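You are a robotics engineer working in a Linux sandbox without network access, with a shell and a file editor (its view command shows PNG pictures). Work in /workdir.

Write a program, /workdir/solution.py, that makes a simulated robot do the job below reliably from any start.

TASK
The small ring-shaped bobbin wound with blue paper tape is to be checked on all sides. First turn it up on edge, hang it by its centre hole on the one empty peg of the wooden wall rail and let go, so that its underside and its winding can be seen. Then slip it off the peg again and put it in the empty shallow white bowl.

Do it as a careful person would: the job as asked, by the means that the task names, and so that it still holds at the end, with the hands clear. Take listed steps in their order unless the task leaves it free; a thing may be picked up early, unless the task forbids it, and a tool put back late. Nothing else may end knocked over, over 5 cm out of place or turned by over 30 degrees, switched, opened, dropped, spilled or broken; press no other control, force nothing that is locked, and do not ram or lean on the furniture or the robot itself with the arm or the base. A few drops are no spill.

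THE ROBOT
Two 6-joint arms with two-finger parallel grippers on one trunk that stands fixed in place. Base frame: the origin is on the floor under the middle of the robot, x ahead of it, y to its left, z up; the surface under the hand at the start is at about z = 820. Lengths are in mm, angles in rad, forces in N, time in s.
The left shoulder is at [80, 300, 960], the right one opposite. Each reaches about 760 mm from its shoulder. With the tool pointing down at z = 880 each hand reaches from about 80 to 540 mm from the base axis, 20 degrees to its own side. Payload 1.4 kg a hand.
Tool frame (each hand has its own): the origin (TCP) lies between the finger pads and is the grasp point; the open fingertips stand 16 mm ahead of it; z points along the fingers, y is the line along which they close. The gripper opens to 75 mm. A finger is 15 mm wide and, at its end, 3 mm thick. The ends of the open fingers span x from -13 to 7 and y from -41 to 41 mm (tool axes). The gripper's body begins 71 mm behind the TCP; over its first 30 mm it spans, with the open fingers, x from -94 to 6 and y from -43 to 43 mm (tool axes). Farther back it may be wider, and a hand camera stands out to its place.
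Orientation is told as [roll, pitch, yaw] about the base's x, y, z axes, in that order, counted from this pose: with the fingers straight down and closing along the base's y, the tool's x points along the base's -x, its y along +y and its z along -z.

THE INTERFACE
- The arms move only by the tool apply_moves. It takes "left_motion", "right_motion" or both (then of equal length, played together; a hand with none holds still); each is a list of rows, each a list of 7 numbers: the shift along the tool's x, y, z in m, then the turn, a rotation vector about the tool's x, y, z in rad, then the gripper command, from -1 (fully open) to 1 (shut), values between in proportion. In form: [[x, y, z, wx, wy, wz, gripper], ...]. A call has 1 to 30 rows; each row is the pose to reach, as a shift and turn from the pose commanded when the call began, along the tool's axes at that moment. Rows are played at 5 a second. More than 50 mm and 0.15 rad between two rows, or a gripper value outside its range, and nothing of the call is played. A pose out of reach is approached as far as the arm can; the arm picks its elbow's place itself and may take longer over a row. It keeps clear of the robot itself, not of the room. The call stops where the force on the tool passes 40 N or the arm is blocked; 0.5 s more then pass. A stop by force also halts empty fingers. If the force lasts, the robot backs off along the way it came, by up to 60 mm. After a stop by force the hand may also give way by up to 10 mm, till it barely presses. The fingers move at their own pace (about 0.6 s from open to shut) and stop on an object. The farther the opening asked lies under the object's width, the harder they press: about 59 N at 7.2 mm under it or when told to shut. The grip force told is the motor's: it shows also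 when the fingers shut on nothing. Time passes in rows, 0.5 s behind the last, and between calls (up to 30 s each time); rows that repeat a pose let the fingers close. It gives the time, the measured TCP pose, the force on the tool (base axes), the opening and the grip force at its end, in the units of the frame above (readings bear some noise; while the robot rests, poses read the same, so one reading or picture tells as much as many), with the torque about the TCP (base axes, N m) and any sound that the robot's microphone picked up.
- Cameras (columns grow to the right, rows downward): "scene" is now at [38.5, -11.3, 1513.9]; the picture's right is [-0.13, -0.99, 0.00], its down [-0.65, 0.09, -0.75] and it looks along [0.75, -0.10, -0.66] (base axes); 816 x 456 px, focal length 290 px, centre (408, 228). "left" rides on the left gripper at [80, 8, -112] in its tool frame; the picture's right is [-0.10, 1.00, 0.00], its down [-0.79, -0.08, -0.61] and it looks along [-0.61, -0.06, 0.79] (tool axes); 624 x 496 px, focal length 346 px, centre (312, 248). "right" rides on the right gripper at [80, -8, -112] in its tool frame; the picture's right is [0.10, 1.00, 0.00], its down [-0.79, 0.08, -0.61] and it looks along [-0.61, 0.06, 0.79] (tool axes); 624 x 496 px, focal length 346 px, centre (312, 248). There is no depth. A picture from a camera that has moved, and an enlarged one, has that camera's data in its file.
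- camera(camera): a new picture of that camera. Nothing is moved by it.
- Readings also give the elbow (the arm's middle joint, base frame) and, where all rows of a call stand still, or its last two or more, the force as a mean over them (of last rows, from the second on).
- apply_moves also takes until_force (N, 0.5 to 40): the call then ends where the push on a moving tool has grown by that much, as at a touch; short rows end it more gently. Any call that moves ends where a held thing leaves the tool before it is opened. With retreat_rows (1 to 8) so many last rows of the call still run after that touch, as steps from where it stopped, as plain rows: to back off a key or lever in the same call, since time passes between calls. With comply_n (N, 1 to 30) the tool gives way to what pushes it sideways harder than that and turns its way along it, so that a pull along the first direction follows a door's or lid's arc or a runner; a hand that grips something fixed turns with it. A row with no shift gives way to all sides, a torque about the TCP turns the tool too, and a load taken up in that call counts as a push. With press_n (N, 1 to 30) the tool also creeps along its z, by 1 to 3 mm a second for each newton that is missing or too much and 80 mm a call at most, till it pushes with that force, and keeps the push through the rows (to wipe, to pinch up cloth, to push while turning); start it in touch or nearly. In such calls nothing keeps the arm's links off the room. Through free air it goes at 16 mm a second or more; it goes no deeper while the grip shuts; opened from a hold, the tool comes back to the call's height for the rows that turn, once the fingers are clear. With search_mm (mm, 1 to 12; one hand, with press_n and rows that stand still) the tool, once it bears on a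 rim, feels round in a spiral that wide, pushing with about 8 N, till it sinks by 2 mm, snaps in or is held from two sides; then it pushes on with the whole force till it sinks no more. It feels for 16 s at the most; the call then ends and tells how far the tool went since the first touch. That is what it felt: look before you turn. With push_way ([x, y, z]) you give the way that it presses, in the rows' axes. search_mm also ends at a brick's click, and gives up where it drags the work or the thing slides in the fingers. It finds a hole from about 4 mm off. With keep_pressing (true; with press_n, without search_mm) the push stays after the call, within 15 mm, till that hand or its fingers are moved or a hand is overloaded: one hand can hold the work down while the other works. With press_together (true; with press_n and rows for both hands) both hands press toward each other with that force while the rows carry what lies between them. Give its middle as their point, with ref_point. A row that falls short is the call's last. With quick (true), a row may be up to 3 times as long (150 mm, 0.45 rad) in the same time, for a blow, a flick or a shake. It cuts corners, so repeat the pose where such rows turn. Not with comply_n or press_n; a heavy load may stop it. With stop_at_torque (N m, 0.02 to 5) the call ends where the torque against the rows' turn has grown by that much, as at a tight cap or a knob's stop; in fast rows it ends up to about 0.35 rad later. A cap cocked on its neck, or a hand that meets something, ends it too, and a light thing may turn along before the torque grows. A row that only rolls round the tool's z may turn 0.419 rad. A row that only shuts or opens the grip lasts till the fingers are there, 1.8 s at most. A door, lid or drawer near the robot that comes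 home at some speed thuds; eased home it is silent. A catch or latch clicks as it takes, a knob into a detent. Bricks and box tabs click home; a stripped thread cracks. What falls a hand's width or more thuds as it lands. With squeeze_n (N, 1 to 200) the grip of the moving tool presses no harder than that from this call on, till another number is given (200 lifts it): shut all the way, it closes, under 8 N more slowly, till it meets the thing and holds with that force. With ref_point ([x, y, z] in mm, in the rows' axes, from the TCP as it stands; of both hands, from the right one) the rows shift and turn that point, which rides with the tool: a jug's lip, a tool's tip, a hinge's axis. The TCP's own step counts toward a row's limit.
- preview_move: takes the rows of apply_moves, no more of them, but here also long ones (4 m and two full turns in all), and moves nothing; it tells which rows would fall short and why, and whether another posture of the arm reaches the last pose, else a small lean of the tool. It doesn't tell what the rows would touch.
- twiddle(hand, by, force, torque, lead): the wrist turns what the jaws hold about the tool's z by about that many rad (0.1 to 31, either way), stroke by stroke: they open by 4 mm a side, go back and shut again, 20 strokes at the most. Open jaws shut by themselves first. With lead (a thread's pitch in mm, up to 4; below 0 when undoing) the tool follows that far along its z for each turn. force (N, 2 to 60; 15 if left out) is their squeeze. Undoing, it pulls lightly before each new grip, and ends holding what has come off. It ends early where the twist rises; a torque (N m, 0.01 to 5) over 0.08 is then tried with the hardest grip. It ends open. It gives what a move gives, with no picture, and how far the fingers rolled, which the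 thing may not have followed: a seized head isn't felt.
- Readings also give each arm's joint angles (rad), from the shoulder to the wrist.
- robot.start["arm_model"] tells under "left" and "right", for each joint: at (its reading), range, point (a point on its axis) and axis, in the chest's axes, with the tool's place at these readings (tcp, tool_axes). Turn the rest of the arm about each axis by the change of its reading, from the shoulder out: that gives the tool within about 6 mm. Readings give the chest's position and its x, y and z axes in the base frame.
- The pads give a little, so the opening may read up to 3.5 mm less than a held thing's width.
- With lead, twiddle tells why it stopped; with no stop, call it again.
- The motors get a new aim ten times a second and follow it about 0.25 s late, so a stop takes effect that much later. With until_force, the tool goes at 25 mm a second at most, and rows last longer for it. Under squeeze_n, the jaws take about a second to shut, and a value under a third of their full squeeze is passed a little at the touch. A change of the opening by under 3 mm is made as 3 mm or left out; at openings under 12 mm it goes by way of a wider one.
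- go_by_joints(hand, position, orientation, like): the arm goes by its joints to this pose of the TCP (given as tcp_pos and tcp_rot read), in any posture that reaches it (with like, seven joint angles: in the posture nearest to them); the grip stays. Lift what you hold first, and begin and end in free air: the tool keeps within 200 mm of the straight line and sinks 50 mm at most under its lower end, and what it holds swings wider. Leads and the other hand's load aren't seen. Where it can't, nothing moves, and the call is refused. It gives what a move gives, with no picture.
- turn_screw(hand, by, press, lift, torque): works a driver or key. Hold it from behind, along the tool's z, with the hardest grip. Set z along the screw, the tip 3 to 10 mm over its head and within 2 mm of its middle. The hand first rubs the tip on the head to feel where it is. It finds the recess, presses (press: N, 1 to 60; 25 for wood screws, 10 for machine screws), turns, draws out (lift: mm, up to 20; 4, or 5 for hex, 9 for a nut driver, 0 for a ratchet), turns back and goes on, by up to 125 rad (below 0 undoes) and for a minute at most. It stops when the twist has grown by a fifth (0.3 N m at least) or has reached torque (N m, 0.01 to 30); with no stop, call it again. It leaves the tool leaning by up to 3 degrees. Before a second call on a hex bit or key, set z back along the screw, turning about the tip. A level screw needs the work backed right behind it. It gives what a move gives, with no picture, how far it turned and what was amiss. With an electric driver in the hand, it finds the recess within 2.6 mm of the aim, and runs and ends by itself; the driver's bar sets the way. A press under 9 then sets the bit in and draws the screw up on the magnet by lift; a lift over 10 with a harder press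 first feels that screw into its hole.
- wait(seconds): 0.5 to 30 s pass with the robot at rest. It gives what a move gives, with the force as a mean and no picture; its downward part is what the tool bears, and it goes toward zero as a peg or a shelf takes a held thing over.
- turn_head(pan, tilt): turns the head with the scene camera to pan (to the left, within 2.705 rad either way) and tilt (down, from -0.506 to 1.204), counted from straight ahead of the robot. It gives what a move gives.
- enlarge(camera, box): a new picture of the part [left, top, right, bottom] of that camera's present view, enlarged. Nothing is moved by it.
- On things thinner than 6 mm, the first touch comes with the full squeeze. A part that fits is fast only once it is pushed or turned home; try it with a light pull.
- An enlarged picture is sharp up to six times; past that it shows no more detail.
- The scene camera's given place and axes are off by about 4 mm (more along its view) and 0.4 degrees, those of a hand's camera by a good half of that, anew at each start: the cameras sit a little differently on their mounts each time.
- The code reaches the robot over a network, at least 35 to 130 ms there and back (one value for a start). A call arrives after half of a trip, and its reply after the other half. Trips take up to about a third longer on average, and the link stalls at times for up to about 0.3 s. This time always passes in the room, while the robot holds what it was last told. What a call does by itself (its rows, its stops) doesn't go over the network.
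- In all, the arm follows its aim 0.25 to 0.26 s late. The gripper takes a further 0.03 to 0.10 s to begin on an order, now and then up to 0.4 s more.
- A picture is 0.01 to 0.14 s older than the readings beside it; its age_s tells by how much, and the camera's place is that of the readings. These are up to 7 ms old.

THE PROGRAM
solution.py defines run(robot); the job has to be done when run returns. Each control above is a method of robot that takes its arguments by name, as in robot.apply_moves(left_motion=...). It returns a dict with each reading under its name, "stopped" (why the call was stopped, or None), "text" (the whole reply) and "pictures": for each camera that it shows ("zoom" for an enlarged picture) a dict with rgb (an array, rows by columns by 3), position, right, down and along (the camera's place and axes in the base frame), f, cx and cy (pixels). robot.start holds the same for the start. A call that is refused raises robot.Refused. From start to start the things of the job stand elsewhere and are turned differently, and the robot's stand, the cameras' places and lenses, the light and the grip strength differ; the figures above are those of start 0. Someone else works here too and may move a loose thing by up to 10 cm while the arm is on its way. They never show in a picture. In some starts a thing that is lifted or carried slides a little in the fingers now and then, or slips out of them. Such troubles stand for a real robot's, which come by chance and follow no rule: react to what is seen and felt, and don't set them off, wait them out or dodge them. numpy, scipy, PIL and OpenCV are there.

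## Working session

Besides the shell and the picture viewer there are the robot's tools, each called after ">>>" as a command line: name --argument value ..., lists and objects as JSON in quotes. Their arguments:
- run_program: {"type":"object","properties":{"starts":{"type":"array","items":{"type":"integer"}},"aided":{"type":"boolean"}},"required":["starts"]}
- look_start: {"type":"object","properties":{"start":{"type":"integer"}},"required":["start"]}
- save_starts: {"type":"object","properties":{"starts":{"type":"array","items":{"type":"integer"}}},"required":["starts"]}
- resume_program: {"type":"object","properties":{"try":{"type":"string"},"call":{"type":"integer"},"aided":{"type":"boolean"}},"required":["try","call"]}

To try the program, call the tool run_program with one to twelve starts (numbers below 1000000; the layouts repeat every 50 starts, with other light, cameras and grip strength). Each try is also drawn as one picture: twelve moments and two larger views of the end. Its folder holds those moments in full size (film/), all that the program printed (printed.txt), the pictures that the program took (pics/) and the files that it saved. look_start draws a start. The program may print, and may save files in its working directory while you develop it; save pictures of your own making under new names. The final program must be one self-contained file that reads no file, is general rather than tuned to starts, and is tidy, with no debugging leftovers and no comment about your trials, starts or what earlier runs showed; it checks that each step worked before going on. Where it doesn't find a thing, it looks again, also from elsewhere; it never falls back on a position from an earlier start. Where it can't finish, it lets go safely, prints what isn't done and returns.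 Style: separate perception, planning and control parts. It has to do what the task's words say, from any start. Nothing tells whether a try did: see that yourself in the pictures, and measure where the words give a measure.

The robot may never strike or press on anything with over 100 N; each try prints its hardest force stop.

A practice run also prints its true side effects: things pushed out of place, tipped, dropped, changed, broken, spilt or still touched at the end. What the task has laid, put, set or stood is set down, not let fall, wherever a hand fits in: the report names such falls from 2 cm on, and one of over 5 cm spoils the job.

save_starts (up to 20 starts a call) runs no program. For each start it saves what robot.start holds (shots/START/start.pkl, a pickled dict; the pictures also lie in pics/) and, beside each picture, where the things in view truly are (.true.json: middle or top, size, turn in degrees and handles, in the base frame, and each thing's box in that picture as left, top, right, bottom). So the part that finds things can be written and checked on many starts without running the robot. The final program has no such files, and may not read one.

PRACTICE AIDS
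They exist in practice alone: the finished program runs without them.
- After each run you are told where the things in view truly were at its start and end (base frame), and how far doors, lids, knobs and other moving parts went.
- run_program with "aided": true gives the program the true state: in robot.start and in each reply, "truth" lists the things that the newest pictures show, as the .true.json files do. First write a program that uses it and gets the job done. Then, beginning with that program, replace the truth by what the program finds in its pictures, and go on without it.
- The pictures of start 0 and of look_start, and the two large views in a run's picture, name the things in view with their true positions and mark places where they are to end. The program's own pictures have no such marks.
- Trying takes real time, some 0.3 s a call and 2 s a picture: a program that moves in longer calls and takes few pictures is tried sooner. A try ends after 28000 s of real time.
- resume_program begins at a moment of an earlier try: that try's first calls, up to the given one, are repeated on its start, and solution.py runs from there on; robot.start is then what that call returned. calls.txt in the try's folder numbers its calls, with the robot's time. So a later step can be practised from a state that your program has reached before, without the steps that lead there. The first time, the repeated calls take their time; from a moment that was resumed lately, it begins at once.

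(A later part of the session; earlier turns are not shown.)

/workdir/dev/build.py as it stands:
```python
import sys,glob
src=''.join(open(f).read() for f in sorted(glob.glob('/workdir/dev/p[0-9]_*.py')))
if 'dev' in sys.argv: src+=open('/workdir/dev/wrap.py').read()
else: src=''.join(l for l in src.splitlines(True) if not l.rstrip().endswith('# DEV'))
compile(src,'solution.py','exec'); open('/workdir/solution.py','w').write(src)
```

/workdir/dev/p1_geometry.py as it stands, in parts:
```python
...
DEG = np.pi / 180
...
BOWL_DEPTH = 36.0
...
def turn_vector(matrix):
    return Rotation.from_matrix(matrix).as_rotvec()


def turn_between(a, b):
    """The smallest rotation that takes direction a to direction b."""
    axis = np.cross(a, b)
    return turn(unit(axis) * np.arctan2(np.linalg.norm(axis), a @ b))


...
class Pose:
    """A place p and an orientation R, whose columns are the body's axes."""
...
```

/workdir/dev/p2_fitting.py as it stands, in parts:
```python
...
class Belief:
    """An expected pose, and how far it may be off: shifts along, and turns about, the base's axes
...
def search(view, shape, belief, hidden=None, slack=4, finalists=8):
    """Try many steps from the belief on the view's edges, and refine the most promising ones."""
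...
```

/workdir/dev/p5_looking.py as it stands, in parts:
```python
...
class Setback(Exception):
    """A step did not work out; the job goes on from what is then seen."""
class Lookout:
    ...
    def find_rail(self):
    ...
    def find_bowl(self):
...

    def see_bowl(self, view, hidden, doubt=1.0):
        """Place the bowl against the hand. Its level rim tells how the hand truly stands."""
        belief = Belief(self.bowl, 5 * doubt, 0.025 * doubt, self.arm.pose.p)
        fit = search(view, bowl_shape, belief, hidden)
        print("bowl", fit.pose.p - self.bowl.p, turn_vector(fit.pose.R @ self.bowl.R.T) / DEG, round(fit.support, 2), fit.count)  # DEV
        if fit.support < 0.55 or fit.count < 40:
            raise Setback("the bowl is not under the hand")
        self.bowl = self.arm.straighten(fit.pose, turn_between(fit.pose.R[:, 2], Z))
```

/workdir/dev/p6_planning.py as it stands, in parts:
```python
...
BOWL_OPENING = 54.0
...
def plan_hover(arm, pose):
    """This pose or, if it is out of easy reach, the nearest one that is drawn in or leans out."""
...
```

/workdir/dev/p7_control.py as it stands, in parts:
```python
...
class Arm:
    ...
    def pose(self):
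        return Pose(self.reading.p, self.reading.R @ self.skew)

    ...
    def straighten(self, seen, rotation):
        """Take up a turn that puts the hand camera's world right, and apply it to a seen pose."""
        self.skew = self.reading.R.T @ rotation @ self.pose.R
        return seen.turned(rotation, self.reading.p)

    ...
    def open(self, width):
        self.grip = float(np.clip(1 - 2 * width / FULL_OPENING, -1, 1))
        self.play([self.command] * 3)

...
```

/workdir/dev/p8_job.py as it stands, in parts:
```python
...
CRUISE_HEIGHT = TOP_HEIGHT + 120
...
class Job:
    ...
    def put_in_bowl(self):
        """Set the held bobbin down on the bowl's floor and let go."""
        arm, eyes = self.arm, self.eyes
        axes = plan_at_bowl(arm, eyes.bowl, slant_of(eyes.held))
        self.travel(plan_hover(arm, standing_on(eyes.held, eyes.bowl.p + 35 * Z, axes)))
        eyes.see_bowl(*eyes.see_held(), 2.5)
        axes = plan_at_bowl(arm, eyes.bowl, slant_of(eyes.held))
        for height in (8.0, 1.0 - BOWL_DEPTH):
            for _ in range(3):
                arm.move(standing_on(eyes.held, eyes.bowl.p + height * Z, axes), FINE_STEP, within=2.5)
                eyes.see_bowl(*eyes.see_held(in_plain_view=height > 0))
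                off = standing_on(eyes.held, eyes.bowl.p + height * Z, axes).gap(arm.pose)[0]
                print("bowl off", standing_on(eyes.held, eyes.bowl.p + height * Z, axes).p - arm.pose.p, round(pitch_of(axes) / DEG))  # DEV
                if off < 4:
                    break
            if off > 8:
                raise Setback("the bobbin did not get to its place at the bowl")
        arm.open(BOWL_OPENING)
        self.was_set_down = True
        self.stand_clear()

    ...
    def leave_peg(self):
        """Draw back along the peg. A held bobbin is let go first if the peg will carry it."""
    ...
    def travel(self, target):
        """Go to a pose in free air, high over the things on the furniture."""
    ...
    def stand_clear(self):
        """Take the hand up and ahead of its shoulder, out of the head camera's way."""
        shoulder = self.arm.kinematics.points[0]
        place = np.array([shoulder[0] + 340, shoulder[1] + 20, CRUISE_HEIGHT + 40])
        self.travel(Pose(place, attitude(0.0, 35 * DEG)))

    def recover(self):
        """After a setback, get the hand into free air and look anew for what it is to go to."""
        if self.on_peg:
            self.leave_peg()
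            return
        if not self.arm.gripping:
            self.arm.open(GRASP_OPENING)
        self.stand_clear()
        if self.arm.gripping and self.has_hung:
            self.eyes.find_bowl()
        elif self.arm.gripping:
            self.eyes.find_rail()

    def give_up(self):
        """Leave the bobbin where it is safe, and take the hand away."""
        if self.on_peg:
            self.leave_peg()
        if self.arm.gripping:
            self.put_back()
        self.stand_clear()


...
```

```bash
cd /workdir/dev; python3 - <<'E'
s=open('p5_looking.py').read()
a=s.index('    def see_bowl')
s=s[:a]+'''    def see_bowl(self, view, hidden, doubt=1.0):
        """Place the bowl against the hand. Its level rim tells how the hand truly stands."""
        belief = Belief(self.bowl, 5 * doubt, 0.025 * doubt, self.arm.pose.p)
        fit = search(view, bowl_shape, belief, hidden)
        print("bowl", fit.pose.p - self.bowl.p, turn_vector(fit.pose.R @ self.bowl.R.T) / DEG, round(fit.support, 2), fit.count)  # DEV
        if fit.support < 0.55 or fit.count < 40:
            raise Setback("the bowl is not under the hand")
        self.bowl = self.arm.straighten(fit.pose, turn_between(fit.pose.R[:, 2], Z))
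'''
open('p5_looking.py','w').write(s)
s=open('p8_job.py').read()
a=s.index('    def recover'); b=s.index('    def give_up')
s=s[:a]+'''    def recover(self):
        """After a setback, get the hand into free air and look anew for what it is to go to."""
        arm = self.arm
        if self.on_peg:
            self.leave_peg()
        elif arm.gripping:
            over_top = np.r_[self.taken_from.p[:2], CRUISE_HEIGHT]
            self.travel(plan_hover(arm, Pose(over_top, self.taken_from.R)))
            if self.has_hung:
                self.eyes.find_bowl()
            else:
                self.eyes.find_rail()
        else:
            arm.open(BOWL_OPENING)
            self.stand_clear()

'''+s[b:]
s=s.replace("(8.0, 1.0 - BOWL_DEPTH)","(8.0, 2.0 - BOWL_DEPTH)")
open('p8_job.py','w').write(s)
E
python3 build.py dev
```

```text
(no output)
```

>>> run_program --starts '[8,10,11,12,14,15,16,18,19,20,21,22]' --aided true

```text
start 8: the program ran to its end; ended at 101 s after 72 calls; force stops 0; side effects: none; picture: runs/012_start8/film.png
truly, at the start (base frame, mm): paper tape roll middle [491.0, 81.0, 827.0], turned -112.0 degrees; fourth tape peg top [700.0, 295.0, 1119.0], turned -90.0 degrees; bead dish top [417.0, -88.0, 827.0], turned -141.0 degrees; stirring stick middle [457.0, -295.0, 821.0], turned -6.0 degrees; paint cup middle [477.0, -220.0, 851.0], turned -90.0 degrees; yellow card leaf middle [315.0, 303.0, 764.0], turned to 158.0 degrees (shut 180.0, open 0.0); folded card middle [315.0, 300.0, 750.0], turned -95.0 degrees; cotton rag middle [443.0, -477.0, 821.0], its own corners [[336.0, -380.0, 821.0], [344.0, -578.0, 821.0], [543.0, -570.0, 821.0], [535.0, -373.0, 821.0]], 100% lying open; green card leaf middle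 [310.0, 428.0, 764.0], turned to 158.0 degrees (shut 180.0, open 0.0); folded card middle [310.0, 425.0, 750.0], turned -87.0 degrees; bead dish middle [417.0, -88.0, 842.0], turned -141.0 degrees; water jug middle [623.0, -339.0, 883.0], turned 70.0 degrees; seal embosser ram middle [596.0, 275.0, 771.0], slid to 0.0 (shut 0.0, open 6.0); top right craft chest drawer middle [442.0, -409.0, 661.0], slid to 0.0 (shut 0.0, open 343.0); seal embosser lever middle [641.0, 273.0, 819.0], turned to -0.0 degrees (shut 0.0, open 24.0); seal embosser middle [615.0, 274.0, 776.0], turned -93.0 degrees
truly, at the end (base frame, mm): paper tape roll middle [419.0, -84.0, 834.0], turned -128.0 degrees; fourth tape peg top [700.0, 295.0, 1119.0], turned -90.0 degrees; bead dish top [418.0, -87.0, 827.0], turned -140.0 degrees; stirring stick middle [457.0, -295.0, 821.0], turned -6.0 degrees; paint cup middle [477.0, -220.0, 851.0], turned -90.0 degrees; cotton rag middle [443.0, -477.0, 821.0], its own corners [[336.0, -380.0, 821.0], [344.0, -578.0, 821.0], [543.0, -570.0, 821.0], [535.0, -373.0, 821.0]], 100% lying open; bead dish middle [418.0, -87.0, 842.0], turned -140.0 degrees; water jug middle [623.0, -339.0, 883.0], turned 70.0 degrees; yellow card leaf middle [315.0, 303.0, 764.0], turned to 158.0 degrees (shut 180.0, open 0.0); folded card middle [315.0, 300.0, 750.0], turned -95.0 degrees; top right craft chest drawer middle [442.0, -409.0, 661.0], slid to 0.0 (shut 0.0, open 343.0); green card leaf middle [310.0, 428.0, 764.0], turned to 158.0 degrees (shut 180.0, open 0.0); folded card middle [310.0, 425.0, 750.0], turned -87.0 degrees; glue bottle middle [650.0, -180.0, 894.0], turned -82.0 degrees; lid middle [650.0, -180.0, 963.0], turned -82.0 degrees; seal embosser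 lever middle [641.0, 273.0, 819.0], turned to -0.0 degrees (shut 0.0, open 24.0)
truly, parts that move: yellow card leaf turns from 180 (shut) to 0 (open) degrees: 158 at the start, 158 to 158 on the way, 158 at the end; green card leaf turns from 180 (shut) to 0 (open) degrees: 158 at the start, 158 to 158 on the way, 158 at the end; seal embosser ram slides from 0 (shut) to 6 (open) mm: 0 at the start, 0 to 0 on the way, 0 at the end; top right craft chest drawer slides from 0 (shut) to 343 (open) mm: 0 at the start, 0 to 0 on the way, 0 at the end; seal embosser lever turns from 0 (shut) to 24 (open) degrees: -0 at the start, -0 to -0 on the way, -0 at the end; top left craft chest drawer slides from 0 (shut) to 343 (open) mm: 0 at the start, 0 to 0 on the way, 0 at the end; corner rounder lever turns from 0 (shut) to 24 (open) degrees: -0 at the start, -0 to -0 on the way, -0 at the end
Done: the bobbin has hung on the peg and now lies in the bowl.
real 159 cpu 20

start 10: the program ran to its end; ended at 111 s after 76 calls; force stops 0; side effects: none; picture: runs/012_start10/film.png
truly, at the start (base frame, mm): paper tape roll middle [462.0, 122.0, 827.0], turned 180.0 degrees; fourth tape peg top [800.0, 345.0, 1119.0], turned -90.0 degrees; bead dish top [563.0, -25.0, 827.0], turned 132.0 degrees; stirring stick middle [456.0, -245.0, 821.0], turned -6.0 degrees; yellow card leaf middle [415.0, 353.0, 764.0], turned to 158.0 degrees (shut 180.0, open 0.0); folded card middle [415.0, 350.0, 750.0], turned -95.0 degrees; paint cup middle [476.0, -170.0, 851.0], turned -90.0 degrees; cotton rag middle [543.0, -427.0, 821.0], its own corners [[436.0, -330.0, 821.0], [444.0, -528.0, 821.0], [643.0, -520.0, 821.0], [635.0, -323.0, 821.0]],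 100% lying open; card tag middle [260.0, 350.0, 750.0], turned -81.0 degrees; green card leaf middle [410.0, 478.0, 764.0], turned to 158.0 degrees (shut 180.0, open 0.0); folded card middle [410.0, 475.0, 750.0], turned -87.0 degrees; card tag middle [270.0, 435.0, 750.0], turned -94.0 degrees; top right craft chest drawer middle [542.0, -359.0, 661.0], slid to 0.0 (shut 0.0, open 343.0); bead dish middle [563.0, -25.0, 842.0], turned 132.0 degrees; seal embosser ram middle [696.0, 325.0, 771.0], slid to 0.0 (shut 0.0, open 6.0); ink pad lid middle [485.0, 585.0, 762.0], turned -78.0 degrees
truly, at the end (base frame, mm): paper tape roll middle [561.0, -23.0, 834.0], turned 174.0 degrees; fourth tape peg top [800.0, 345.0, 1119.0], turned -90.0 degrees; bead dish top [563.0, -25.0, 827.0], turned 132.0 degrees; stirring stick middle [456.0, -245.0, 821.0], turned -6.0 degrees; paint cup middle [476.0, -170.0, 851.0], turned -90.0 degrees; cotton rag middle [543.0, -427.0, 821.0], its own corners [[436.0, -330.0, 821.0], [444.0, -528.0, 821.0], [643.0, -520.0, 821.0], [635.0, -323.0, 821.0]], 100% lying open; yellow card leaf middle [415.0, 353.0, 764.0], turned to 158.0 degrees (shut 180.0, open 0.0); folded card middle [415.0, 350.0, 750.0], turned -95.0 degrees; top right craft chest drawer middle [542.0, -359.0, 661.0], slid to 0.0 (shut 0.0, open 343.0); green card leaf middle [410.0, 478.0, 764.0], turned to 158.0 degrees (shut 180.0, open 0.0); card tag middle [260.0, 350.0, 750.0], turned -81.0 degrees; folded card middle [410.0, 475.0, 750.0], turned -87.0 degrees; card tag middle [270.0, 435.0, 750.0], turned -94.0 degrees; bead dish middle [563.0, -25.0, 842.0], turned 132.0 degrees; water jug middle [723.0, -289.0, 883.0], turned 70.0 degrees; card tag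 middle [265.0, 515.0, 750.0], turned -84.0 degrees
truly, parts that move: yellow card leaf turns from 180 (shut) to 0 (open) degrees: 158 at the start, 158 to 158 on the way, 158 at the end; green card leaf turns from 180 (shut) to 0 (open) degrees: 158 at the start, 158 to 158 on the way, 158 at the end; top right craft chest drawer slides from 0 (shut) to 343 (open) mm: 0 at the start, 0 to 0 on the way, 0 at the end; seal embosser ram slides from 0 (shut) to 6 (open) mm: 0 at the start, 0 to 0 on the way, 0 at the end; top left craft chest drawer slides from 0 (shut) to 343 (open) mm: 0 at the start, 0 to 0 on the way, 0 at the end; seal embosser lever turns from 0 (shut) to 24 (open) degrees: -0 at the start, -0 to -0 on the way, -0 at the end; corner rounder lever turns from 0 (shut) to 24 (open) degrees: -0 at the start, -0 to -0 on the way, -0 at the end
Done: the bobbin has hung on the peg and now lies in the bowl.
real 179 cpu 25

start 11: the program ran to its end; ended at 111 s after 86 calls; force stops 0; side effects: none; picture: runs/012_start11/film.png
truly, at the start (base frame, mm): paper tape roll middle [546.0, 165.0, 827.0], turned 83.0 degrees; fourth tape peg top [750.0, 345.0, 1119.0], turned -90.0 degrees; bead dish top [508.0, -34.0, 827.0], turned 123.0 degrees; stirring stick middle [460.0, -281.0, 821.0], turned -6.0 degrees; paint cup middle [480.0, -206.0, 851.0], turned -90.0 degrees; yellow card leaf middle [365.0, 353.0, 764.0], turned to 158.0 degrees (shut 180.0, open 0.0); folded card middle [365.0, 350.0, 750.0], turned -95.0 degrees; cotton rag middle [493.0, -427.0, 821.0], its own corners [[386.0, -330.0, 821.0], [394.0, -528.0, 821.0], [593.0, -520.0, 821.0], [585.0, -323.0, 821.0]], 100% lying open; green card leaf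 middle [360.0, 478.0, 764.0], turned to 158.0 degrees (shut 180.0, open 0.0); folded card middle [360.0, 475.0, 750.0], turned -87.0 degrees; card tag middle [210.0, 350.0, 750.0], turned -81.0 degrees; top right craft chest drawer middle [492.0, -359.0, 661.0], slid to 0.0 (shut 0.0, open 343.0); card tag middle [220.0, 435.0, 750.0], turned -94.0 degrees; seal embosser ram middle [646.0, 325.0, 771.0], slid to 0.0 (shut 0.0, open 6.0); water jug middle [673.0, -289.0, 883.0], turned 70.0 degrees; bead dish middle [508.0, -34.0, 842.0], turned 123.0 degrees
truly, at the end (base frame, mm): paper tape roll middle [507.0, -33.0, 834.0], turned 51.0 degrees; fourth tape peg top [750.0, 345.0, 1119.0], turned -90.0 degrees; bead dish top [508.0, -34.0, 827.0], turned 123.0 degrees; stirring stick middle [460.0, -281.0, 821.0], turned -6.0 degrees; paint cup middle [480.0, -206.0, 851.0], turned -90.0 degrees; cotton rag middle [493.0, -427.0, 821.0], its own corners [[386.0, -330.0, 821.0], [394.0, -528.0, 821.0], [593.0, -520.0, 821.0], [585.0, -323.0, 821.0]], 100% lying open; yellow card leaf middle [365.0, 353.0, 764.0], turned to 158.0 degrees (shut 180.0, open 0.0); folded card middle [365.0, 350.0, 750.0], turned -95.0 degrees; top right craft chest drawer middle [492.0, -359.0, 661.0], slid to 0.0 (shut 0.0, open 343.0); green card leaf middle [360.0, 478.0, 764.0], turned to 158.0 degrees (shut 180.0, open 0.0); folded card middle [360.0, 475.0, 750.0], turned -87.0 degrees; water jug middle [673.0, -289.0, 883.0], turned 70.0 degrees; bead dish middle [508.0, -34.0, 842.0], turned 123.0 degrees; card tag middle [210.0, 350.0, 750.0], turned -81.0 degrees; card tag middle [220.0, 435.0, 750.0], turned -94.0 degrees; seal embosser lever middle [691.0, 323.0, 819.0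], turned to -0.0 degrees (shut 0.0, open 24.0)
truly, parts that move: yellow card leaf turns from 180 (shut) to 0 (open) degrees: 158 at the start, 158 to 158 on the way, 158 at the end; green card leaf turns from 180 (shut) to 0 (open) degrees: 158 at the start, 158 to 158 on the way, 158 at the end; top right craft chest drawer slides from 0 (shut) to 343 (open) mm: 0 at the start, 0 to 0 on the way, 0 at the end; seal embosser ram slides from 0 (shut) to 6 (open) mm: 0 at the start, 0 to 0 on the way, 0 at the end; seal embosser lever turns from 0 (shut) to 24 (open) degrees: -0 at the start, -0 to -0 on the way, -0 at the end; top left craft chest drawer slides from 0 (shut) to 343 (open) mm: 0 at the start, 0 to 0 on the way, 0 at the end; corner rounder lever turns from 0 (shut) to 24 (open) degrees: -0 at the start, -0 to -0 on the way, -0 at the end
Done: the bobbin has hung on the peg and now lies in the bowl.
real 186 cpu 29

start 12: the program ran to its end; ended at 112 s after 83 calls; force stops 0; side effects: none; picture: runs/012_start12/film.png
truly, at the start (base frame, mm): paper tape roll middle [518.0, 159.0, 827.0], turned 83.0 degrees; fourth tape peg top [750.0, 395.0, 1119.0], turned -90.0 degrees; bead dish top [465.0, 20.0, 827.0], turned -38.0 degrees; stirring stick middle [460.0, -217.0, 821.0], turned -6.0 degrees; cotton rag middle [493.0, -377.0, 821.0], its own corners [[386.0, -280.0, 821.0], [394.0, -478.0, 821.0], [593.0, -470.0, 821.0], [585.0, -273.0, 821.0]], 100% lying open; yellow card leaf middle [365.0, 403.0, 764.0], turned to 158.0 degrees (shut 180.0, open 0.0); folded card middle [365.0, 400.0, 750.0], turned -95.0 degrees; paint cup middle [480.0, -142.0, 851.0], turned -90.0 degrees; top right craft chest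 drawer middle [492.0, -309.0, 661.0], slid to 0.0 (shut 0.0, open 343.0); card tag middle [210.0, 400.0, 750.0], turned -81.0 degrees; green card leaf middle [360.0, 528.0, 764.0], turned to 158.0 degrees (shut 180.0, open 0.0); folded card middle [360.0, 525.0, 750.0], turned -87.0 degrees; water jug middle [673.0, -239.0, 883.0], turned 70.0 degrees; bead dish middle [465.0, 20.0, 842.0], turned -38.0 degrees; seal embosser middle [665.0, 374.0, 776.0], turned -93.0 degrees; seal embosser lever middle [691.0, 373.0, 819.0], turned to -0.0 degrees (shut 0.0, open 24.0)
truly, at the end (base frame, mm): paper tape roll middle [462.0, 20.0, 834.0], turned 65.0 degrees; fourth tape peg top [750.0, 395.0, 1119.0], turned -90.0 degrees; bead dish top [465.0, 20.0, 827.0], turned -38.0 degrees; stirring stick middle [460.0, -217.0, 821.0], turned -6.0 degrees; cotton rag middle [493.0, -377.0, 821.0], its own corners [[386.0, -280.0, 821.0], [394.0, -478.0, 821.0], [593.0, -470.0, 821.0], [585.0, -273.0, 821.0]], 100% lying open; paint cup middle [480.0, -142.0, 851.0], turned -90.0 degrees; yellow card leaf middle [365.0, 403.0, 764.0], turned to 158.0 degrees (shut 180.0, open 0.0); folded card middle [365.0, 400.0, 750.0], turned -95.0 degrees; top right craft chest drawer middle [492.0, -309.0, 661.0], slid to 0.0 (shut 0.0, open 343.0); water jug middle [673.0, -239.0, 883.0], turned 70.0 degrees; green card leaf middle [360.0, 528.0, 764.0], turned to 158.0 degrees (shut 180.0, open 0.0); folded card middle [360.0, 525.0, 750.0], turned -87.0 degrees; card tag middle [210.0, 400.0, 750.0], turned -81.0 degrees; sponge middle [700.0, -420.0, 836.0]; card tag middle [220.0, 485.0, 750.0], turned -94.0 degrees; seal embosser lever middle [691.0, 373.0, 819.0], turned to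 -0.0 degrees (shut 0.0, open 24.0)
truly, parts that move: yellow card leaf turns from 180 (shut) to 0 (open) degrees: 158 at the start, 158 to 158 on the way, 158 at the end; top right craft chest drawer slides from 0 (shut) to 343 (open) mm: 0 at the start, 0 to 0 on the way, 0 at the end; green card leaf turns from 180 (shut) to 0 (open) degrees: 158 at the start, 158 to 158 on the way, 158 at the end; seal embosser lever turns from 0 (shut) to 24 (open) degrees: -0 at the start, -0 to -0 on the way, -0 at the end; top left craft chest drawer slides from 0 (shut) to 343 (open) mm: 0 at the start, 0 to 0 on the way, 0 at the end; seal embosser ram slides from 0 (shut) to 6 (open) mm: 0 at the start, 0 to 0 on the way, 0 at the end; corner rounder lever turns from 0 (shut) to 24 (open) degrees: -0 at the start, -0 to -0 on the way, -0 at the end
Done: the bobbin has hung on the peg and now lies in the bowl.
real 174 cpu 23

start 14: the program ran to its end; ended at 101 s after 73 calls; force stops 0; side effects: none; picture: runs/012_start14/film.png
truly, at the start (base frame, mm): paper tape roll middle [470.0, 201.0, 827.0], turned 42.0 degrees; fourth tape peg top [750.0, 395.0, 1119.0], turned -90.0 degrees; bead dish top [410.0, 55.0, 827.0], turned -112.0 degrees; stirring stick middle [411.0, -195.0, 821.0], turned -6.0 degrees; cotton rag middle [493.0, -377.0, 821.0], its own corners [[386.0, -280.0, 821.0], [394.0, -478.0, 821.0], [593.0, -470.0, 821.0], [585.0, -273.0, 821.0]], 100% lying open; yellow card leaf middle [365.0, 403.0, 764.0], turned to 158.0 degrees (shut 180.0, open 0.0); folded card middle [365.0, 400.0, 750.0], turned -95.0 degrees; paint cup middle [431.0, -120.0, 851.0], turned -90.0 degrees; top right craft chest drawer middle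 [492.0, -309.0, 661.0], slid to 0.0 (shut 0.0, open 343.0); bead dish middle [410.0, 55.0, 842.0], turned -112.0 degrees; card tag middle [210.0, 400.0, 750.0], turned -81.0 degrees; green card leaf middle [360.0, 528.0, 764.0], turned to 158.0 degrees (shut 180.0, open 0.0); folded card middle [360.0, 525.0, 750.0], turned -87.0 degrees; seal embosser ram middle [646.0, 375.0, 771.0], slid to 0.0 (shut 0.0, open 6.0); water jug middle [673.0, -239.0, 883.0], turned 70.0 degrees; card tag middle [220.0, 485.0, 750.0], turned -94.0 degrees
truly, at the end (base frame, mm): paper tape roll middle [407.0, 56.0, 834.0], turned 21.0 degrees; fourth tape peg top [750.0, 395.0, 1119.0], turned -90.0 degrees; bead dish top [410.0, 55.0, 827.0], turned -112.0 degrees; stirring stick middle [411.0, -195.0, 821.0], turned -6.0 degrees; cotton rag middle [493.0, -377.0, 821.0], its own corners [[386.0, -280.0, 821.0], [394.0, -478.0, 821.0], [593.0, -470.0, 821.0], [585.0, -273.0, 821.0]], 100% lying open; paint cup middle [431.0, -120.0, 851.0], turned -90.0 degrees; yellow card leaf middle [365.0, 403.0, 764.0], turned to 158.0 degrees (shut 180.0, open 0.0); top right craft chest drawer middle [492.0, -309.0, 661.0], slid to 0.0 (shut 0.0, open 343.0); folded card middle [365.0, 400.0, 750.0], turned -95.0 degrees; water jug middle [673.0, -239.0, 883.0], turned 70.0 degrees; bead dish middle [410.0, 55.0, 842.0], turned -112.0 degrees; green card leaf middle [360.0, 528.0, 764.0], turned to 158.0 degrees (shut 180.0, open 0.0); folded card middle [360.0, 525.0, 750.0], turned -87.0 degrees; card tag middle [210.0, 400.0, 750.0], turned -81.0 degrees; sponge middle [700.0, -420.0, 836.0]; water mister middle [730.0, -320.0, 878.0], turned -90.0 degrees
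truly, parts that move: yellow card leaf turns from 180 (shut) to 0 (open) degrees: 158 at the start, 158 to 158 on the way, 158 at the end; top right craft chest drawer slides from 0 (shut) to 343 (open) mm: 0 at the start, 0 to 0 on the way, 0 at the end; green card leaf turns from 180 (shut) to 0 (open) degrees: 158 at the start, 158 to 158 on the way, 158 at the end; seal embosser ram slides from 0 (shut) to 6 (open) mm: 0 at the start, 0 to 0 on the way, 0 at the end; seal embosser lever turns from 0 (shut) to 24 (open) degrees: -0 at the start, -0 to -0 on the way, -0 at the end; top left craft chest drawer slides from 0 (shut) to 343 (open) mm: 0 at the start, 0 to 0 on the way, 0 at the end; mister button slides from 0 (shut) to 7 (open) mm: -0 at the start, -0 to -0 on the way, -0 at the end; corner rounder lever turns from 0 (shut) to 24 (open) degrees: -0 at the start, -0 to -0 on the way, -0 at the end
Done: the bobbin has hung on the peg and now lies in the bowl.
real 158 cpu 21

start 15: the program ran to its end; ended at 105 s after 71 calls; force stops 0; side effects: none; picture: runs/012_start15/film.png
truly, at the start (base frame, mm): paper tape roll middle [459.0, 60.0, 827.0], turned -158.0 degrees; fourth tape peg top [750.0, 345.0, 1119.0], turned -90.0 degrees; bead dish top [479.0, -75.0, 827.0], turned 177.0 degrees; stirring stick middle [460.0, -270.0, 821.0], turned -6.0 degrees; yellow card leaf middle [365.0, 353.0, 764.0], turned to 158.0 degrees (shut 180.0, open 0.0); paint cup middle [480.0, -195.0, 851.0], turned -90.0 degrees; folded card middle [365.0, 350.0, 750.0], turned -95.0 degrees; cotton rag middle [493.0, -427.0, 821.0], its own corners [[386.0, -330.0, 821.0], [394.0, -528.0, 821.0], [593.0, -520.0, 821.0], [585.0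, -323.0, 821.0]], 100% lying open; green card leaf middle [360.0, 478.0, 764.0], turned to 158.0 degrees (shut 180.0, open 0.0); folded card middle [360.0, 475.0, 750.0], turned -87.0 degrees; card tag middle [210.0, 350.0, 750.0], turned -81.0 degrees; bead dish middle [479.0, -75.0, 842.0], turned 177.0 degrees; top right craft chest drawer middle [492.0, -359.0, 661.0], slid to 0.0 (shut 0.0, open 343.0); card tag middle [220.0, 435.0, 750.0], turned -94.0 degrees; seal embosser ram middle [646.0, 325.0, 771.0], slid to 0.0 (shut 0.0, open 6.0); water jug middle [673.0, -289.0, 883.0], turned 70.0 degrees
truly, at the end (base frame, mm): paper tape roll middle [477.0, -74.0, 834.0], turned -177.0 degrees; fourth tape peg top [750.0, 345.0, 1119.0], turned -90.0 degrees; bead dish top [479.0, -75.0, 827.0], turned 177.0 degrees; stirring stick middle [460.0, -270.0, 821.0], turned -6.0 degrees; paint cup middle [480.0, -195.0, 851.0], turned -90.0 degrees; cotton rag middle [493.0, -427.0, 821.0], its own corners [[386.0, -330.0, 821.0], [394.0, -528.0, 821.0], [593.0, -520.0, 821.0], [585.0, -323.0, 821.0]], 100% lying open; yellow card leaf middle [365.0, 353.0, 764.0], turned to 158.0 degrees (shut 180.0, open 0.0); folded card middle [365.0, 350.0, 750.0], turned -95.0 degrees; bead dish middle [479.0, -75.0, 842.0], turned 177.0 degrees; top right craft chest drawer middle [492.0, -359.0, 661.0], slid to 0.0 (shut 0.0, open 343.0); green card leaf middle [360.0, 478.0, 764.0], turned to 158.0 degrees (shut 180.0, open 0.0); water jug middle [673.0, -289.0, 883.0], turned 70.0 degrees; folded card middle [360.0, 475.0, 750.0], turned -87.0 degrees; card tag middle [210.0, 350.0, 750.0], turned -81.0 degrees; card tag middle [220.0, 435.0, 750.0], turned -94.0 degrees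; seal embosser lever middle [691.0, 323.0, 819.0], turned to -0.0 degrees (shut 0.0, open 24.0)
truly, parts that move: yellow card leaf turns from 180 (shut) to 0 (open) degrees: 158 at the start, 158 to 158 on the way, 158 at the end; green card leaf turns from 180 (shut) to 0 (open) degrees: 158 at the start, 158 to 158 on the way, 158 at the end; top right craft chest drawer slides from 0 (shut) to 343 (open) mm: 0 at the start, 0 to 0 on the way, 0 at the end; seal embosser ram slides from 0 (shut) to 6 (open) mm: 0 at the start, 0 to 0 on the way, 0 at the end; top left craft chest drawer slides from 0 (shut) to 343 (open) mm: 0 at the start, 0 to 0 on the way, 0 at the end; seal embosser lever turns from 0 (shut) to 24 (open) degrees: -0 at the start, -0 to -0 on the way, -0 at the end; corner rounder lever turns from 0 (shut) to 24 (open) degrees: -0 at the start, -0 to -0 on the way, -0 at the end
Done: the bobbin has hung on the peg and now lies in the bowl.
real 160 cpu 20

start 16: the program ran to its end; ended at 108 s after 76 calls; force stops 0; side effects: none; picture: runs/012_start16/film.png
truly, at the start (base frame, mm): paper tape roll middle [428.0, 102.0, 827.0], turned -8.0 degrees; fourth tape peg top [800.0, 345.0, 1119.0], turned -90.0 degrees; bead dish top [579.0, -14.0, 827.0], turned -65.0 degrees; yellow card leaf middle [415.0, 353.0, 764.0], turned to 158.0 degrees (shut 180.0, open 0.0); folded card middle [415.0, 350.0, 750.0], turned -95.0 degrees; stirring stick middle [510.0, -222.0, 821.0], turned -6.0 degrees; card tag middle [260.0, 350.0, 750.0], turned -81.0 degrees; cotton rag middle [543.0, -427.0, 821.0], its own corners [[436.0, -330.0, 821.0], [444.0, -528.0, 821.0], [643.0, -520.0, 821.0], [635.0, -323.0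, 821.0]], 100% lying open; paint cup middle [530.0, -147.0, 851.0], turned -90.0 degrees; green card leaf middle [410.0, 478.0, 764.0], turned to 158.0 degrees (shut 180.0, open 0.0); folded card middle [410.0, 475.0, 750.0], turned -87.0 degrees; card tag middle [270.0, 435.0, 750.0], turned -94.0 degrees; top right craft chest drawer middle [542.0, -359.0, 661.0], slid to 0.0 (shut 0.0, open 343.0); card tag middle [265.0, 515.0, 750.0], turned -84.0 degrees; ink pad lid middle [485.0, 585.0, 762.0], turned -78.0 degrees; ink pad middle [485.0, 585.0, 756.0], turned -78.0 degrees
truly, at the end (base frame, mm): paper tape roll middle [576.0, -12.0, 834.0], turned -1.0 degrees; fourth tape peg top [800.0, 345.0, 1119.0], turned -90.0 degrees; bead dish top [579.0, -14.0, 827.0], turned -65.0 degrees; stirring stick middle [510.0, -222.0, 821.0], turned -6.0 degrees; cotton rag middle [543.0, -427.0, 821.0], its own corners [[436.0, -330.0, 821.0], [444.0, -528.0, 821.0], [643.0, -520.0, 821.0], [635.0, -323.0, 821.0]], 100% lying open; paint cup middle [530.0, -147.0, 851.0], turned -90.0 degrees; yellow card leaf middle [415.0, 353.0, 764.0], turned to 158.0 degrees (shut 180.0, open 0.0); folded card middle [415.0, 350.0, 750.0], turned -95.0 degrees; green card leaf middle [410.0, 478.0, 764.0], turned to 158.0 degrees (shut 180.0, open 0.0); card tag middle [260.0, 350.0, 750.0], turned -81.0 degrees; top right craft chest drawer middle [542.0, -359.0, 661.0], slid to 0.0 (shut 0.0, open 343.0); folded card middle [410.0, 475.0, 750.0], turned -87.0 degrees; card tag middle [270.0, 435.0, 750.0], turned -94.0 degrees; card tag middle [265.0, 515.0, 750.0], turned -84.0 degrees; water jug middle [723.0, -289.0, 883.0], turned 70.0 degrees; bead dish middle [579.0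, -14.0, 842.0], turned -65.0 degrees
truly, parts that move: yellow card leaf turns from 180 (shut) to 0 (open) degrees: 158 at the start, 158 to 158 on the way, 158 at the end; green card leaf turns from 180 (shut) to 0 (open) degrees: 158 at the start, 158 to 158 on the way, 158 at the end; top right craft chest drawer slides from 0 (shut) to 343 (open) mm: 0 at the start, 0 to 0 on the way, 0 at the end; top left craft chest drawer slides from 0 (shut) to 343 (open) mm: 0 at the start, 0 to 0 on the way, 0 at the end; seal embosser lever turns from 0 (shut) to 24 (open) degrees: -0 at the start, -0 to -0 on the way, -0 at the end; corner rounder lever turns from 0 (shut) to 24 (open) degrees: -0 at the start, -0 to -0 on the way, -0 at the end
Done: the bobbin has hung on the peg and now lies in the bowl.
real 170 cpu 21

start 18: the program ran to its end; ended at 97 s after 69 calls; force stops 0; side effects: none; picture: runs/012_start18/film.png
truly, at the start (base frame, mm): paper tape roll middle [515.0, 194.0, 827.0], turned 98.0 degrees; fourth tape peg top [700.0, 395.0, 1119.0], turned -90.0 degrees; bead dish top [488.0, 2.0, 827.0], turned -115.0 degrees; stirring stick middle [410.0, -230.0, 821.0], turned -6.0 degrees; cotton rag middle [443.0, -377.0, 821.0], its own corners [[336.0, -280.0, 821.0], [344.0, -478.0, 821.0], [543.0, -470.0, 821.0], [535.0, -273.0, 821.0]], 100% lying open; paint cup middle [430.0, -155.0, 851.0], turned -90.0 degrees; yellow card leaf middle [315.0, 403.0, 764.0], turned to 158.0 degrees (shut 180.0, open 0.0); folded card middle [315.0, 400.0, 750.0], turned -95.0 degrees; top right craft chest drawer middle [442.0, -309.0, 661.0], slid to 0.0 (shut 0.0, open 343.0); water jug middle [623.0, -239.0, 883.0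], turned 70.0 degrees; seal embosser ram middle [596.0, 375.0, 771.0], slid to 0.0 (shut 0.0, open 6.0); seal embosser lever middle [641.0, 373.0, 819.0], turned to -0.0 degrees (shut 0.0, open 24.0); seal embosser middle [615.0, 374.0, 776.0], turned -93.0 degrees; green card leaf middle [310.0, 528.0, 764.0], turned to 158.0 degrees (shut 180.0, open 0.0); folded card middle [310.0, 525.0, 750.0], turned -87.0 degrees; sponge middle [650.0, -420.0, 836.0]
truly, at the end (base frame, mm): paper tape roll middle [488.0, 3.0, 834.0], turned 74.0 degrees; fourth tape peg top [700.0, 395.0, 1119.0], turned -90.0 degrees; bead dish top [488.0, 2.0, 827.0], turned -115.0 degrees; stirring stick middle [410.0, -230.0, 821.0], turned -6.0 degrees; cotton rag middle [443.0, -377.0, 821.0], its own corners [[336.0, -280.0, 821.0], [344.0, -478.0, 821.0], [543.0, -470.0, 821.0], [535.0, -273.0, 821.0]], 100% lying open; paint cup middle [430.0, -155.0, 851.0], turned -90.0 degrees; top right craft chest drawer middle [442.0, -309.0, 661.0], slid to 0.0 (shut 0.0, open 343.0); water jug middle [623.0, -239.0, 883.0], turned 70.0 degrees; yellow card leaf middle [315.0, 403.0, 764.0], turned to 158.0 degrees (shut 180.0, open 0.0); folded card middle [315.0, 400.0, 750.0], turned -95.0 degrees; sponge middle [650.0, -420.0, 836.0]; water mister middle [680.0, -320.0, 878.0], turned -90.0 degrees; mister pump head middle [680.0, -320.0, 884.0], turned -90.0 degrees; mister button middle [680.0, -320.0, 953.0], slid to -0.0 (shut 0.0, open 7.0); seal embosser lever middle [641.0, 373.0, 819.0], turned to -0.0 degrees (shut 0.0, open 24.0); green card leaf middle [310.0, 528.0, 764.0], turned to 158.0 degrees (shut 180.0, open 0.0)
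truly, parts that move: yellow card leaf turns from 180 (shut) to 0 (open) degrees: 158 at the start, 158 to 158 on the way, 158 at the end; top right craft chest drawer slides from 0 (shut) to 343 (open) mm: 0 at the start, 0 to 0 on the way, 0 at the end; seal embosser ram slides from 0 (shut) to 6 (open) mm: 0 at the start, 0 to 0 on the way, 0 at the end; seal embosser lever turns from 0 (shut) to 24 (open) degrees: -0 at the start, -0 to -0 on the way, -0 at the end; green card leaf turns from 180 (shut) to 0 (open) degrees: 158 at the start, 158 to 158 on the way, 158 at the end; mister button slides from 0 (shut) to 7 (open) mm: -0 at the start, -0 to -0 on the way, -0 at the end; top left craft chest drawer slides from 0 (shut) to 343 (open) mm: 0 at the start, 0 to 0 on the way, 0 at the end; corner rounder lever turns from 0 (shut) to 24 (open) degrees: -0 at the start, -0 to -0 on the way, -0 at the end
Done: the bobbin has hung on the peg and now lies in the bowl.
real 166 cpu 21

start 19: the program ran to its end; ended at 104 s after 74 calls; force stops 0; side effects: none; picture: runs/012_start19/film.png
truly, at the start (base frame, mm): paper tape roll middle [535.0, 76.0, 827.0], turned -137.0 degrees; fourth tape peg top [750.0, 345.0, 1119.0], turned -90.0 degrees; bead dish top [413.0, -34.0, 827.0], turned 23.0 degrees; yellow card leaf middle [365.0, 353.0, 764.0], turned to 158.0 degrees (shut 180.0, open 0.0); folded card middle [365.0, 350.0, 750.0], turned -95.0 degrees; stirring stick middle [514.0, -245.0, 821.0], turned -6.0 degrees; cotton rag middle [493.0, -427.0, 821.0], its own corners [[386.0, -330.0, 821.0], [394.0, -528.0, 821.0], [593.0, -520.0, 821.0], [585.0, -323.0, 821.0]], 100% lying open; paint cup middle [534.0,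 -170.0, 851.0], turned -90.0 degrees; green card leaf middle [360.0, 478.0, 764.0], turned to 158.0 degrees (shut 180.0, open 0.0); folded card middle [360.0, 475.0, 750.0], turned -87.0 degrees; card tag middle [210.0, 350.0, 750.0], turned -81.0 degrees; top right craft chest drawer middle [492.0, -359.0, 661.0], slid to 0.0 (shut 0.0, open 343.0); card tag middle [220.0, 435.0, 750.0], turned -94.0 degrees; bead dish middle [413.0, -34.0, 842.0], turned 23.0 degrees; seal embosser ram middle [646.0, 325.0, 771.0], slid to 0.0 (shut 0.0, open 6.0); water jug middle [673.0, -289.0, 883.0], turned 70.0 degrees
truly, at the end (base frame, mm): paper tape roll middle [411.0, -30.0, 834.0], turned -151.0 degrees; fourth tape peg top [750.0, 345.0, 1119.0], turned -90.0 degrees; bead dish top [413.0, -34.0, 827.0], turned 23.0 degrees; stirring stick middle [514.0, -245.0, 821.0], turned -6.0 degrees; cotton rag middle [493.0, -427.0, 821.0], its own corners [[386.0, -330.0, 821.0], [394.0, -528.0, 821.0], [593.0, -520.0, 821.0], [585.0, -323.0, 821.0]], 100% lying open; paint cup middle [534.0, -170.0, 851.0], turned -90.0 degrees; yellow card leaf middle [365.0, 353.0, 764.0], turned to 158.0 degrees (shut 180.0, open 0.0); folded card middle [365.0, 350.0, 750.0], turned -95.0 degrees; top right craft chest drawer middle [492.0, -359.0, 661.0], slid to 0.0 (shut 0.0, open 343.0); green card leaf middle [360.0, 478.0, 764.0], turned to 158.0 degrees (shut 180.0, open 0.0); bead dish middle [413.0, -34.0, 842.0], turned 23.0 degrees; folded card middle [360.0, 475.0, 750.0], turned -87.0 degrees; water jug middle [673.0, -289.0, 883.0], turned 70.0 degrees; card tag middle [210.0, 350.0, 750.0], turned -81.0 degrees; card tag middle [220.0, 435.0, 750.0], turned -94.0 degrees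; seal embosser lever middle [691.0, 323.0, 819.0], turned to -0.0 degrees (shut 0.0, open 24.0)
truly, parts that move: yellow card leaf turns from 180 (shut) to 0 (open) degrees: 158 at the start, 158 to 158 on the way, 158 at the end; green card leaf turns from 180 (shut) to 0 (open) degrees: 158 at the start, 158 to 158 on the way, 158 at the end; top right craft chest drawer slides from 0 (shut) to 343 (open) mm: 0 at the start, 0 to 0 on the way, 0 at the end; seal embosser ram slides from 0 (shut) to 6 (open) mm: 0 at the start, 0 to 0 on the way, 0 at the end; top left craft chest drawer slides from 0 (shut) to 343 (open) mm: 0 at the start, 0 to 0 on the way, 0 at the end; seal embosser lever turns from 0 (shut) to 24 (open) degrees: -0 at the start, -0 to -0 on the way, -0 at the end; corner rounder lever turns from 0 (shut) to 24 (open) degrees: -0 at the start, -0 to -0 on the way, -0 at the end
Done: the bobbin has hung on the peg and now lies in the bowl.
real 163 cpu 21

start 20: the program ran to its end; ended at 107 s after 77 calls; force stops 0; side effects: none; picture: runs/012_start20/film.png
truly, at the start (base frame, mm): paper tape roll middle [505.0, 154.0, 827.0], turned -177.0 degrees; fourth tape peg top [800.0, 395.0, 1119.0], turned -90.0 degrees; bead dish top [454.0, 25.0, 827.0], turned -130.0 degrees; stirring stick middle [440.0, -195.0, 821.0], turned -6.0 degrees; yellow card leaf middle [415.0, 403.0, 764.0], turned to 158.0 degrees (shut 180.0, open 0.0); folded card middle [415.0, 400.0, 750.0], turned -95.0 degrees; cotton rag middle [543.0, -377.0, 821.0], its own corners [[436.0, -280.0, 821.0], [444.0, -478.0, 821.0], [643.0, -470.0, 821.0], [635.0, -273.0, 821.0]], 100% lying open; paint cup middle [460.0, -120.0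, 851.0], turned -90.0 degrees; card tag middle [260.0, 400.0, 750.0], turned -81.0 degrees; green card leaf middle [410.0, 528.0, 764.0], turned to 158.0 degrees (shut 180.0, open 0.0); folded card middle [410.0, 525.0, 750.0], turned -87.0 degrees; card tag middle [270.0, 485.0, 750.0], turned -94.0 degrees; top right craft chest drawer middle [542.0, -309.0, 661.0], slid to 0.0 (shut 0.0, open 343.0); bead dish middle [454.0, 25.0, 842.0], turned -130.0 degrees; water jug middle [723.0, -239.0, 883.0], turned 70.0 degrees; seal embosser middle [715.0, 374.0, 776.0], turned -93.0 degrees
truly, at the end (base frame, mm): paper tape roll middle [451.0, 25.0, 834.0], turned 180.0 degrees; fourth tape peg top [800.0, 395.0, 1119.0], turned -90.0 degrees; bead dish top [453.0, 25.0, 827.0], turned -130.0 degrees; stirring stick middle [440.0, -195.0, 821.0], turned -6.0 degrees; cotton rag middle [543.0, -377.0, 821.0], its own corners [[436.0, -280.0, 821.0], [444.0, -478.0, 821.0], [643.0, -470.0, 821.0], [635.0, -273.0, 821.0]], 100% lying open; paint cup middle [460.0, -120.0, 851.0], turned -90.0 degrees; yellow card leaf middle [415.0, 403.0, 764.0], turned to 158.0 degrees (shut 180.0, open 0.0); folded card middle [415.0, 400.0, 750.0], turned -95.0 degrees; top right craft chest drawer middle [542.0, -309.0, 661.0], slid to 0.0 (shut 0.0, open 343.0); card tag middle [260.0, 400.0, 750.0], turned -81.0 degrees; green card leaf middle [410.0, 528.0, 764.0], turned to 158.0 degrees (shut 180.0, open 0.0); folded card middle [410.0, 525.0, 750.0], turned -87.0 degrees; card tag middle [270.0, 485.0, 750.0], turned -94.0 degrees; bead dish middle [453.0, 25.0, 842.0], turned -130.0 degrees; water jug middle [723.0, -239.0, 883.0], turned 70.0 degrees; card tag middle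 [265.0, 565.0, 750.0], turned -84.0 degrees
truly, parts that move: yellow card leaf turns from 180 (shut) to 0 (open) degrees: 158 at the start, 158 to 158 on the way, 158 at the end; green card leaf turns from 180 (shut) to 0 (open) degrees: 158 at the start, 158 to 158 on the way, 158 at the end; top right craft chest drawer slides from 0 (shut) to 343 (open) mm: 0 at the start, 0 to 0 on the way, 0 at the end; seal embosser lever turns from 0 (shut) to 24 (open) degrees: -0 at the start, -0 to -0 on the way, -0 at the end; top left craft chest drawer slides from 0 (shut) to 343 (open) mm: 0 at the start, 0 to 0 on the way, 0 at the end; seal embosser ram slides from 0 (shut) to 6 (open) mm: 0 at the start, 0 to 0 on the way, 0 at the end; corner rounder lever turns from 0 (shut) to 24 (open) degrees: -0 at the start, -0 to -0 on the way, -0 at the end
Done: the bobbin has hung on the peg and now lies in the bowl.
real 173 cpu 22

start 21: the program ran to its end; ended at 120 s after 83 calls; force stops 0; side effects: none; picture: runs/012_start21/film.png
truly, at the start (base frame, mm): paper tape roll middle [417.0, 147.0, 827.0], turned 3.0 degrees; fourth tape peg top [800.0, 345.0, 1119.0], turned -90.0 degrees; bead dish top [531.0, -47.0, 827.0], turned -4.0 degrees; yellow card leaf middle [415.0, 353.0, 764.0], turned to 158.0 degrees (shut 180.0, open 0.0); folded card middle [415.0, 350.0, 750.0], turned -95.0 degrees; stirring stick middle [556.0, -245.0, 821.0], turned -6.0 degrees; card tag middle [260.0, 350.0, 750.0], turned -81.0 degrees; cotton rag middle [543.0, -427.0, 821.0], its own corners [[436.0, -330.0, 821.0], [444.0, -528.0, 821.0], [643.0, -520.0, 821.0], [635.0, -323.0, 821.0]], 100% lying open; green card leaf middle [410.0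, 478.0, 764.0], turned to 158.0 degrees (shut 180.0, open 0.0); folded card middle [410.0, 475.0, 750.0], turned -87.0 degrees; paint cup middle [576.0, -170.0, 851.0], turned -90.0 degrees; card tag middle [270.0, 435.0, 750.0], turned -94.0 degrees; top right craft chest drawer middle [542.0, -359.0, 661.0], slid to 0.0 (shut 0.0, open 343.0); bead dish middle [531.0, -47.0, 842.0], turned -4.0 degrees; seal embosser ram middle [696.0, 325.0, 771.0], slid to 0.0 (shut 0.0, open 6.0); ink pad lid middle [485.0, 585.0, 762.0], turned -78.0 degrees
truly, at the end (base frame, mm): paper tape roll middle [528.0, -46.0, 834.0], turned -10.0 degrees; fourth tape peg top [800.0, 345.0, 1119.0], turned -90.0 degrees; bead dish top [531.0, -47.0, 827.0], turned -4.0 degrees; stirring stick middle [556.0, -245.0, 821.0], turned -6.0 degrees; cotton rag middle [543.0, -427.0, 821.0], its own corners [[436.0, -330.0, 821.0], [444.0, -528.0, 821.0], [643.0, -520.0, 821.0], [635.0, -323.0, 821.0]], 100% lying open; paint cup middle [576.0, -170.0, 851.0], turned -90.0 degrees; yellow card leaf middle [415.0, 353.0, 764.0], turned to 158.0 degrees (shut 180.0, open 0.0); folded card middle [415.0, 350.0, 750.0], turned -95.0 degrees; top right craft chest drawer middle [542.0, -359.0, 661.0], slid to 0.0 (shut 0.0, open 343.0); green card leaf middle [410.0, 478.0, 764.0], turned to 158.0 degrees (shut 180.0, open 0.0); card tag middle [260.0, 350.0, 750.0], turned -81.0 degrees; folded card middle [410.0, 475.0, 750.0], turned -87.0 degrees; bead dish middle [531.0, -47.0, 842.0], turned -4.0 degrees; card tag middle [270.0, 435.0, 750.0], turned -94.0 degrees; water jug middle [723.0, -289.0, 883.0], turned 70.0 degrees; card tag middle [265.0, 515.0, 750.0], turned -84.0 degrees
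truly, parts that move: yellow card leaf turns from 180 (shut) to 0 (open) degrees: 158 at the start, 158 to 158 on the way, 158 at the end; green card leaf turns from 180 (shut) to 0 (open) degrees: 158 at the start, 158 to 158 on the way, 158 at the end; top right craft chest drawer slides from 0 (shut) to 343 (open) mm: 0 at the start, 0 to 0 on the way, 0 at the end; seal embosser ram slides from 0 (shut) to 6 (open) mm: 0 at the start, 0 to 0 on the way, 0 at the end; top left craft chest drawer slides from 0 (shut) to 343 (open) mm: 0 at the start, 0 to 0 on the way, 0 at the end; seal embosser lever turns from 0 (shut) to 24 (open) degrees: -0 at the start, -0 to -0 on the way, -0 at the end; corner rounder lever turns from 0 (shut) to 24 (open) degrees: -0 at the start, -0 to -0 on the way, -0 at the end
Done: the bobbin has hung on the peg and now lies in the bowl.
real 193 cpu 28

start 22: the program ran to its end; ended at 109 s after 79 calls; force stops 0; side effects: none; picture: runs/012_start22/film.png
truly, at the start (base frame, mm): paper tape roll middle [546.0, 128.0, 827.0], turned -52.0 degrees; fourth tape peg top [750.0, 345.0, 1119.0], turned -90.0 degrees; bead dish top [432.0, -16.0, 827.0], turned -63.0 degrees; stirring stick middle [460.0, -223.0, 821.0], turned -6.0 degrees; yellow card leaf middle [365.0, 353.0, 764.0], turned to 158.0 degrees (shut 180.0, open 0.0); folded card middle [365.0, 350.0, 750.0], turned -95.0 degrees; cotton rag middle [493.0, -427.0, 821.0], its own corners [[386.0, -330.0, 821.0], [394.0, -528.0, 821.0], [593.0, -520.0, 821.0], [585.0, -323.0, 821.0]], 100% lying open; paint cup middle [480.0, -148.0, 851.0], turned -90.0 degrees; green card leaf middle [360.0, 478.0, 764.0], turned to 158.0 degrees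 (shut 180.0, open 0.0); folded card middle [360.0, 475.0, 750.0], turned -87.0 degrees; card tag middle [210.0, 350.0, 750.0], turned -81.0 degrees; top right craft chest drawer middle [492.0, -359.0, 661.0], slid to 0.0 (shut 0.0, open 343.0); card tag middle [220.0, 435.0, 750.0], turned -94.0 degrees; seal embosser ram middle [646.0, 325.0, 771.0], slid to 0.0 (shut 0.0, open 6.0); water jug middle [673.0, -289.0, 883.0], turned 70.0 degrees; bead dish middle [432.0, -16.0, 842.0], turned -63.0 degrees
truly, at the end (base frame, mm): paper tape roll middle [430.0, -15.0, 834.0], turned -74.0 degrees; fourth tape peg top [750.0, 345.0, 1119.0], turned -90.0 degrees; bead dish top [432.0, -16.0, 827.0], turned -63.0 degrees; stirring stick middle [460.0, -223.0, 821.0], turned -6.0 degrees; cotton rag middle [493.0, -427.0, 821.0], its own corners [[386.0, -330.0, 821.0], [394.0, -528.0, 821.0], [593.0, -520.0, 821.0], [585.0, -323.0, 821.0]], 100% lying open; paint cup middle [480.0, -148.0, 851.0], turned -90.0 degrees; yellow card leaf middle [365.0, 353.0, 764.0], turned to 158.0 degrees (shut 180.0, open 0.0); folded card middle [365.0, 350.0, 750.0], turned -95.0 degrees; top right craft chest drawer middle [492.0, -359.0, 661.0], slid to 0.0 (shut 0.0, open 343.0); green card leaf middle [360.0, 478.0, 764.0], turned to 158.0 degrees (shut 180.0, open 0.0); folded card middle [360.0, 475.0, 750.0], turned -87.0 degrees; water jug middle [673.0, -289.0, 883.0], turned 70.0 degrees; bead dish middle [432.0, -16.0, 842.0], turned -63.0 degrees; card tag middle [210.0, 350.0, 750.0], turned -81.0 degrees; card tag middle [220.0, 435.0, 750.0], turned -94.0 degrees; seal embosser lever middle [691.0, 323.0, 819.0], turned to -0.0 degrees (shut 0.0, open 24.0)
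truly, parts that move: yellow card leaf turns from 180 (shut) to 0 (open) degrees: 158 at the start, 158 to 158 on the way, 158 at the end; green card leaf turns from 180 (shut) to 0 (open) degrees: 158 at the start, 158 to 158 on the way, 158 at the end; top right craft chest drawer slides from 0 (shut) to 343 (open) mm: 0 at the start, 0 to 0 on the way, 0 at the end; seal embosser ram slides from 0 (shut) to 6 (open) mm: 0 at the start, 0 to 0 on the way, 0 at the end; seal embosser lever turns from 0 (shut) to 24 (open) degrees: -0 at the start, -0 to -0 on the way, -0 at the end; top left craft chest drawer slides from 0 (shut) to 343 (open) mm: 0 at the start, 0 to 0 on the way, 0 at the end; corner rounder lever turns from 0 (shut) to 24 (open) degrees: -0 at the start, -0 to -0 on the way, -0 at the end
Done: the bobbin has hung on the peg and now lies in the bowl.
real 182 cpu 22
```

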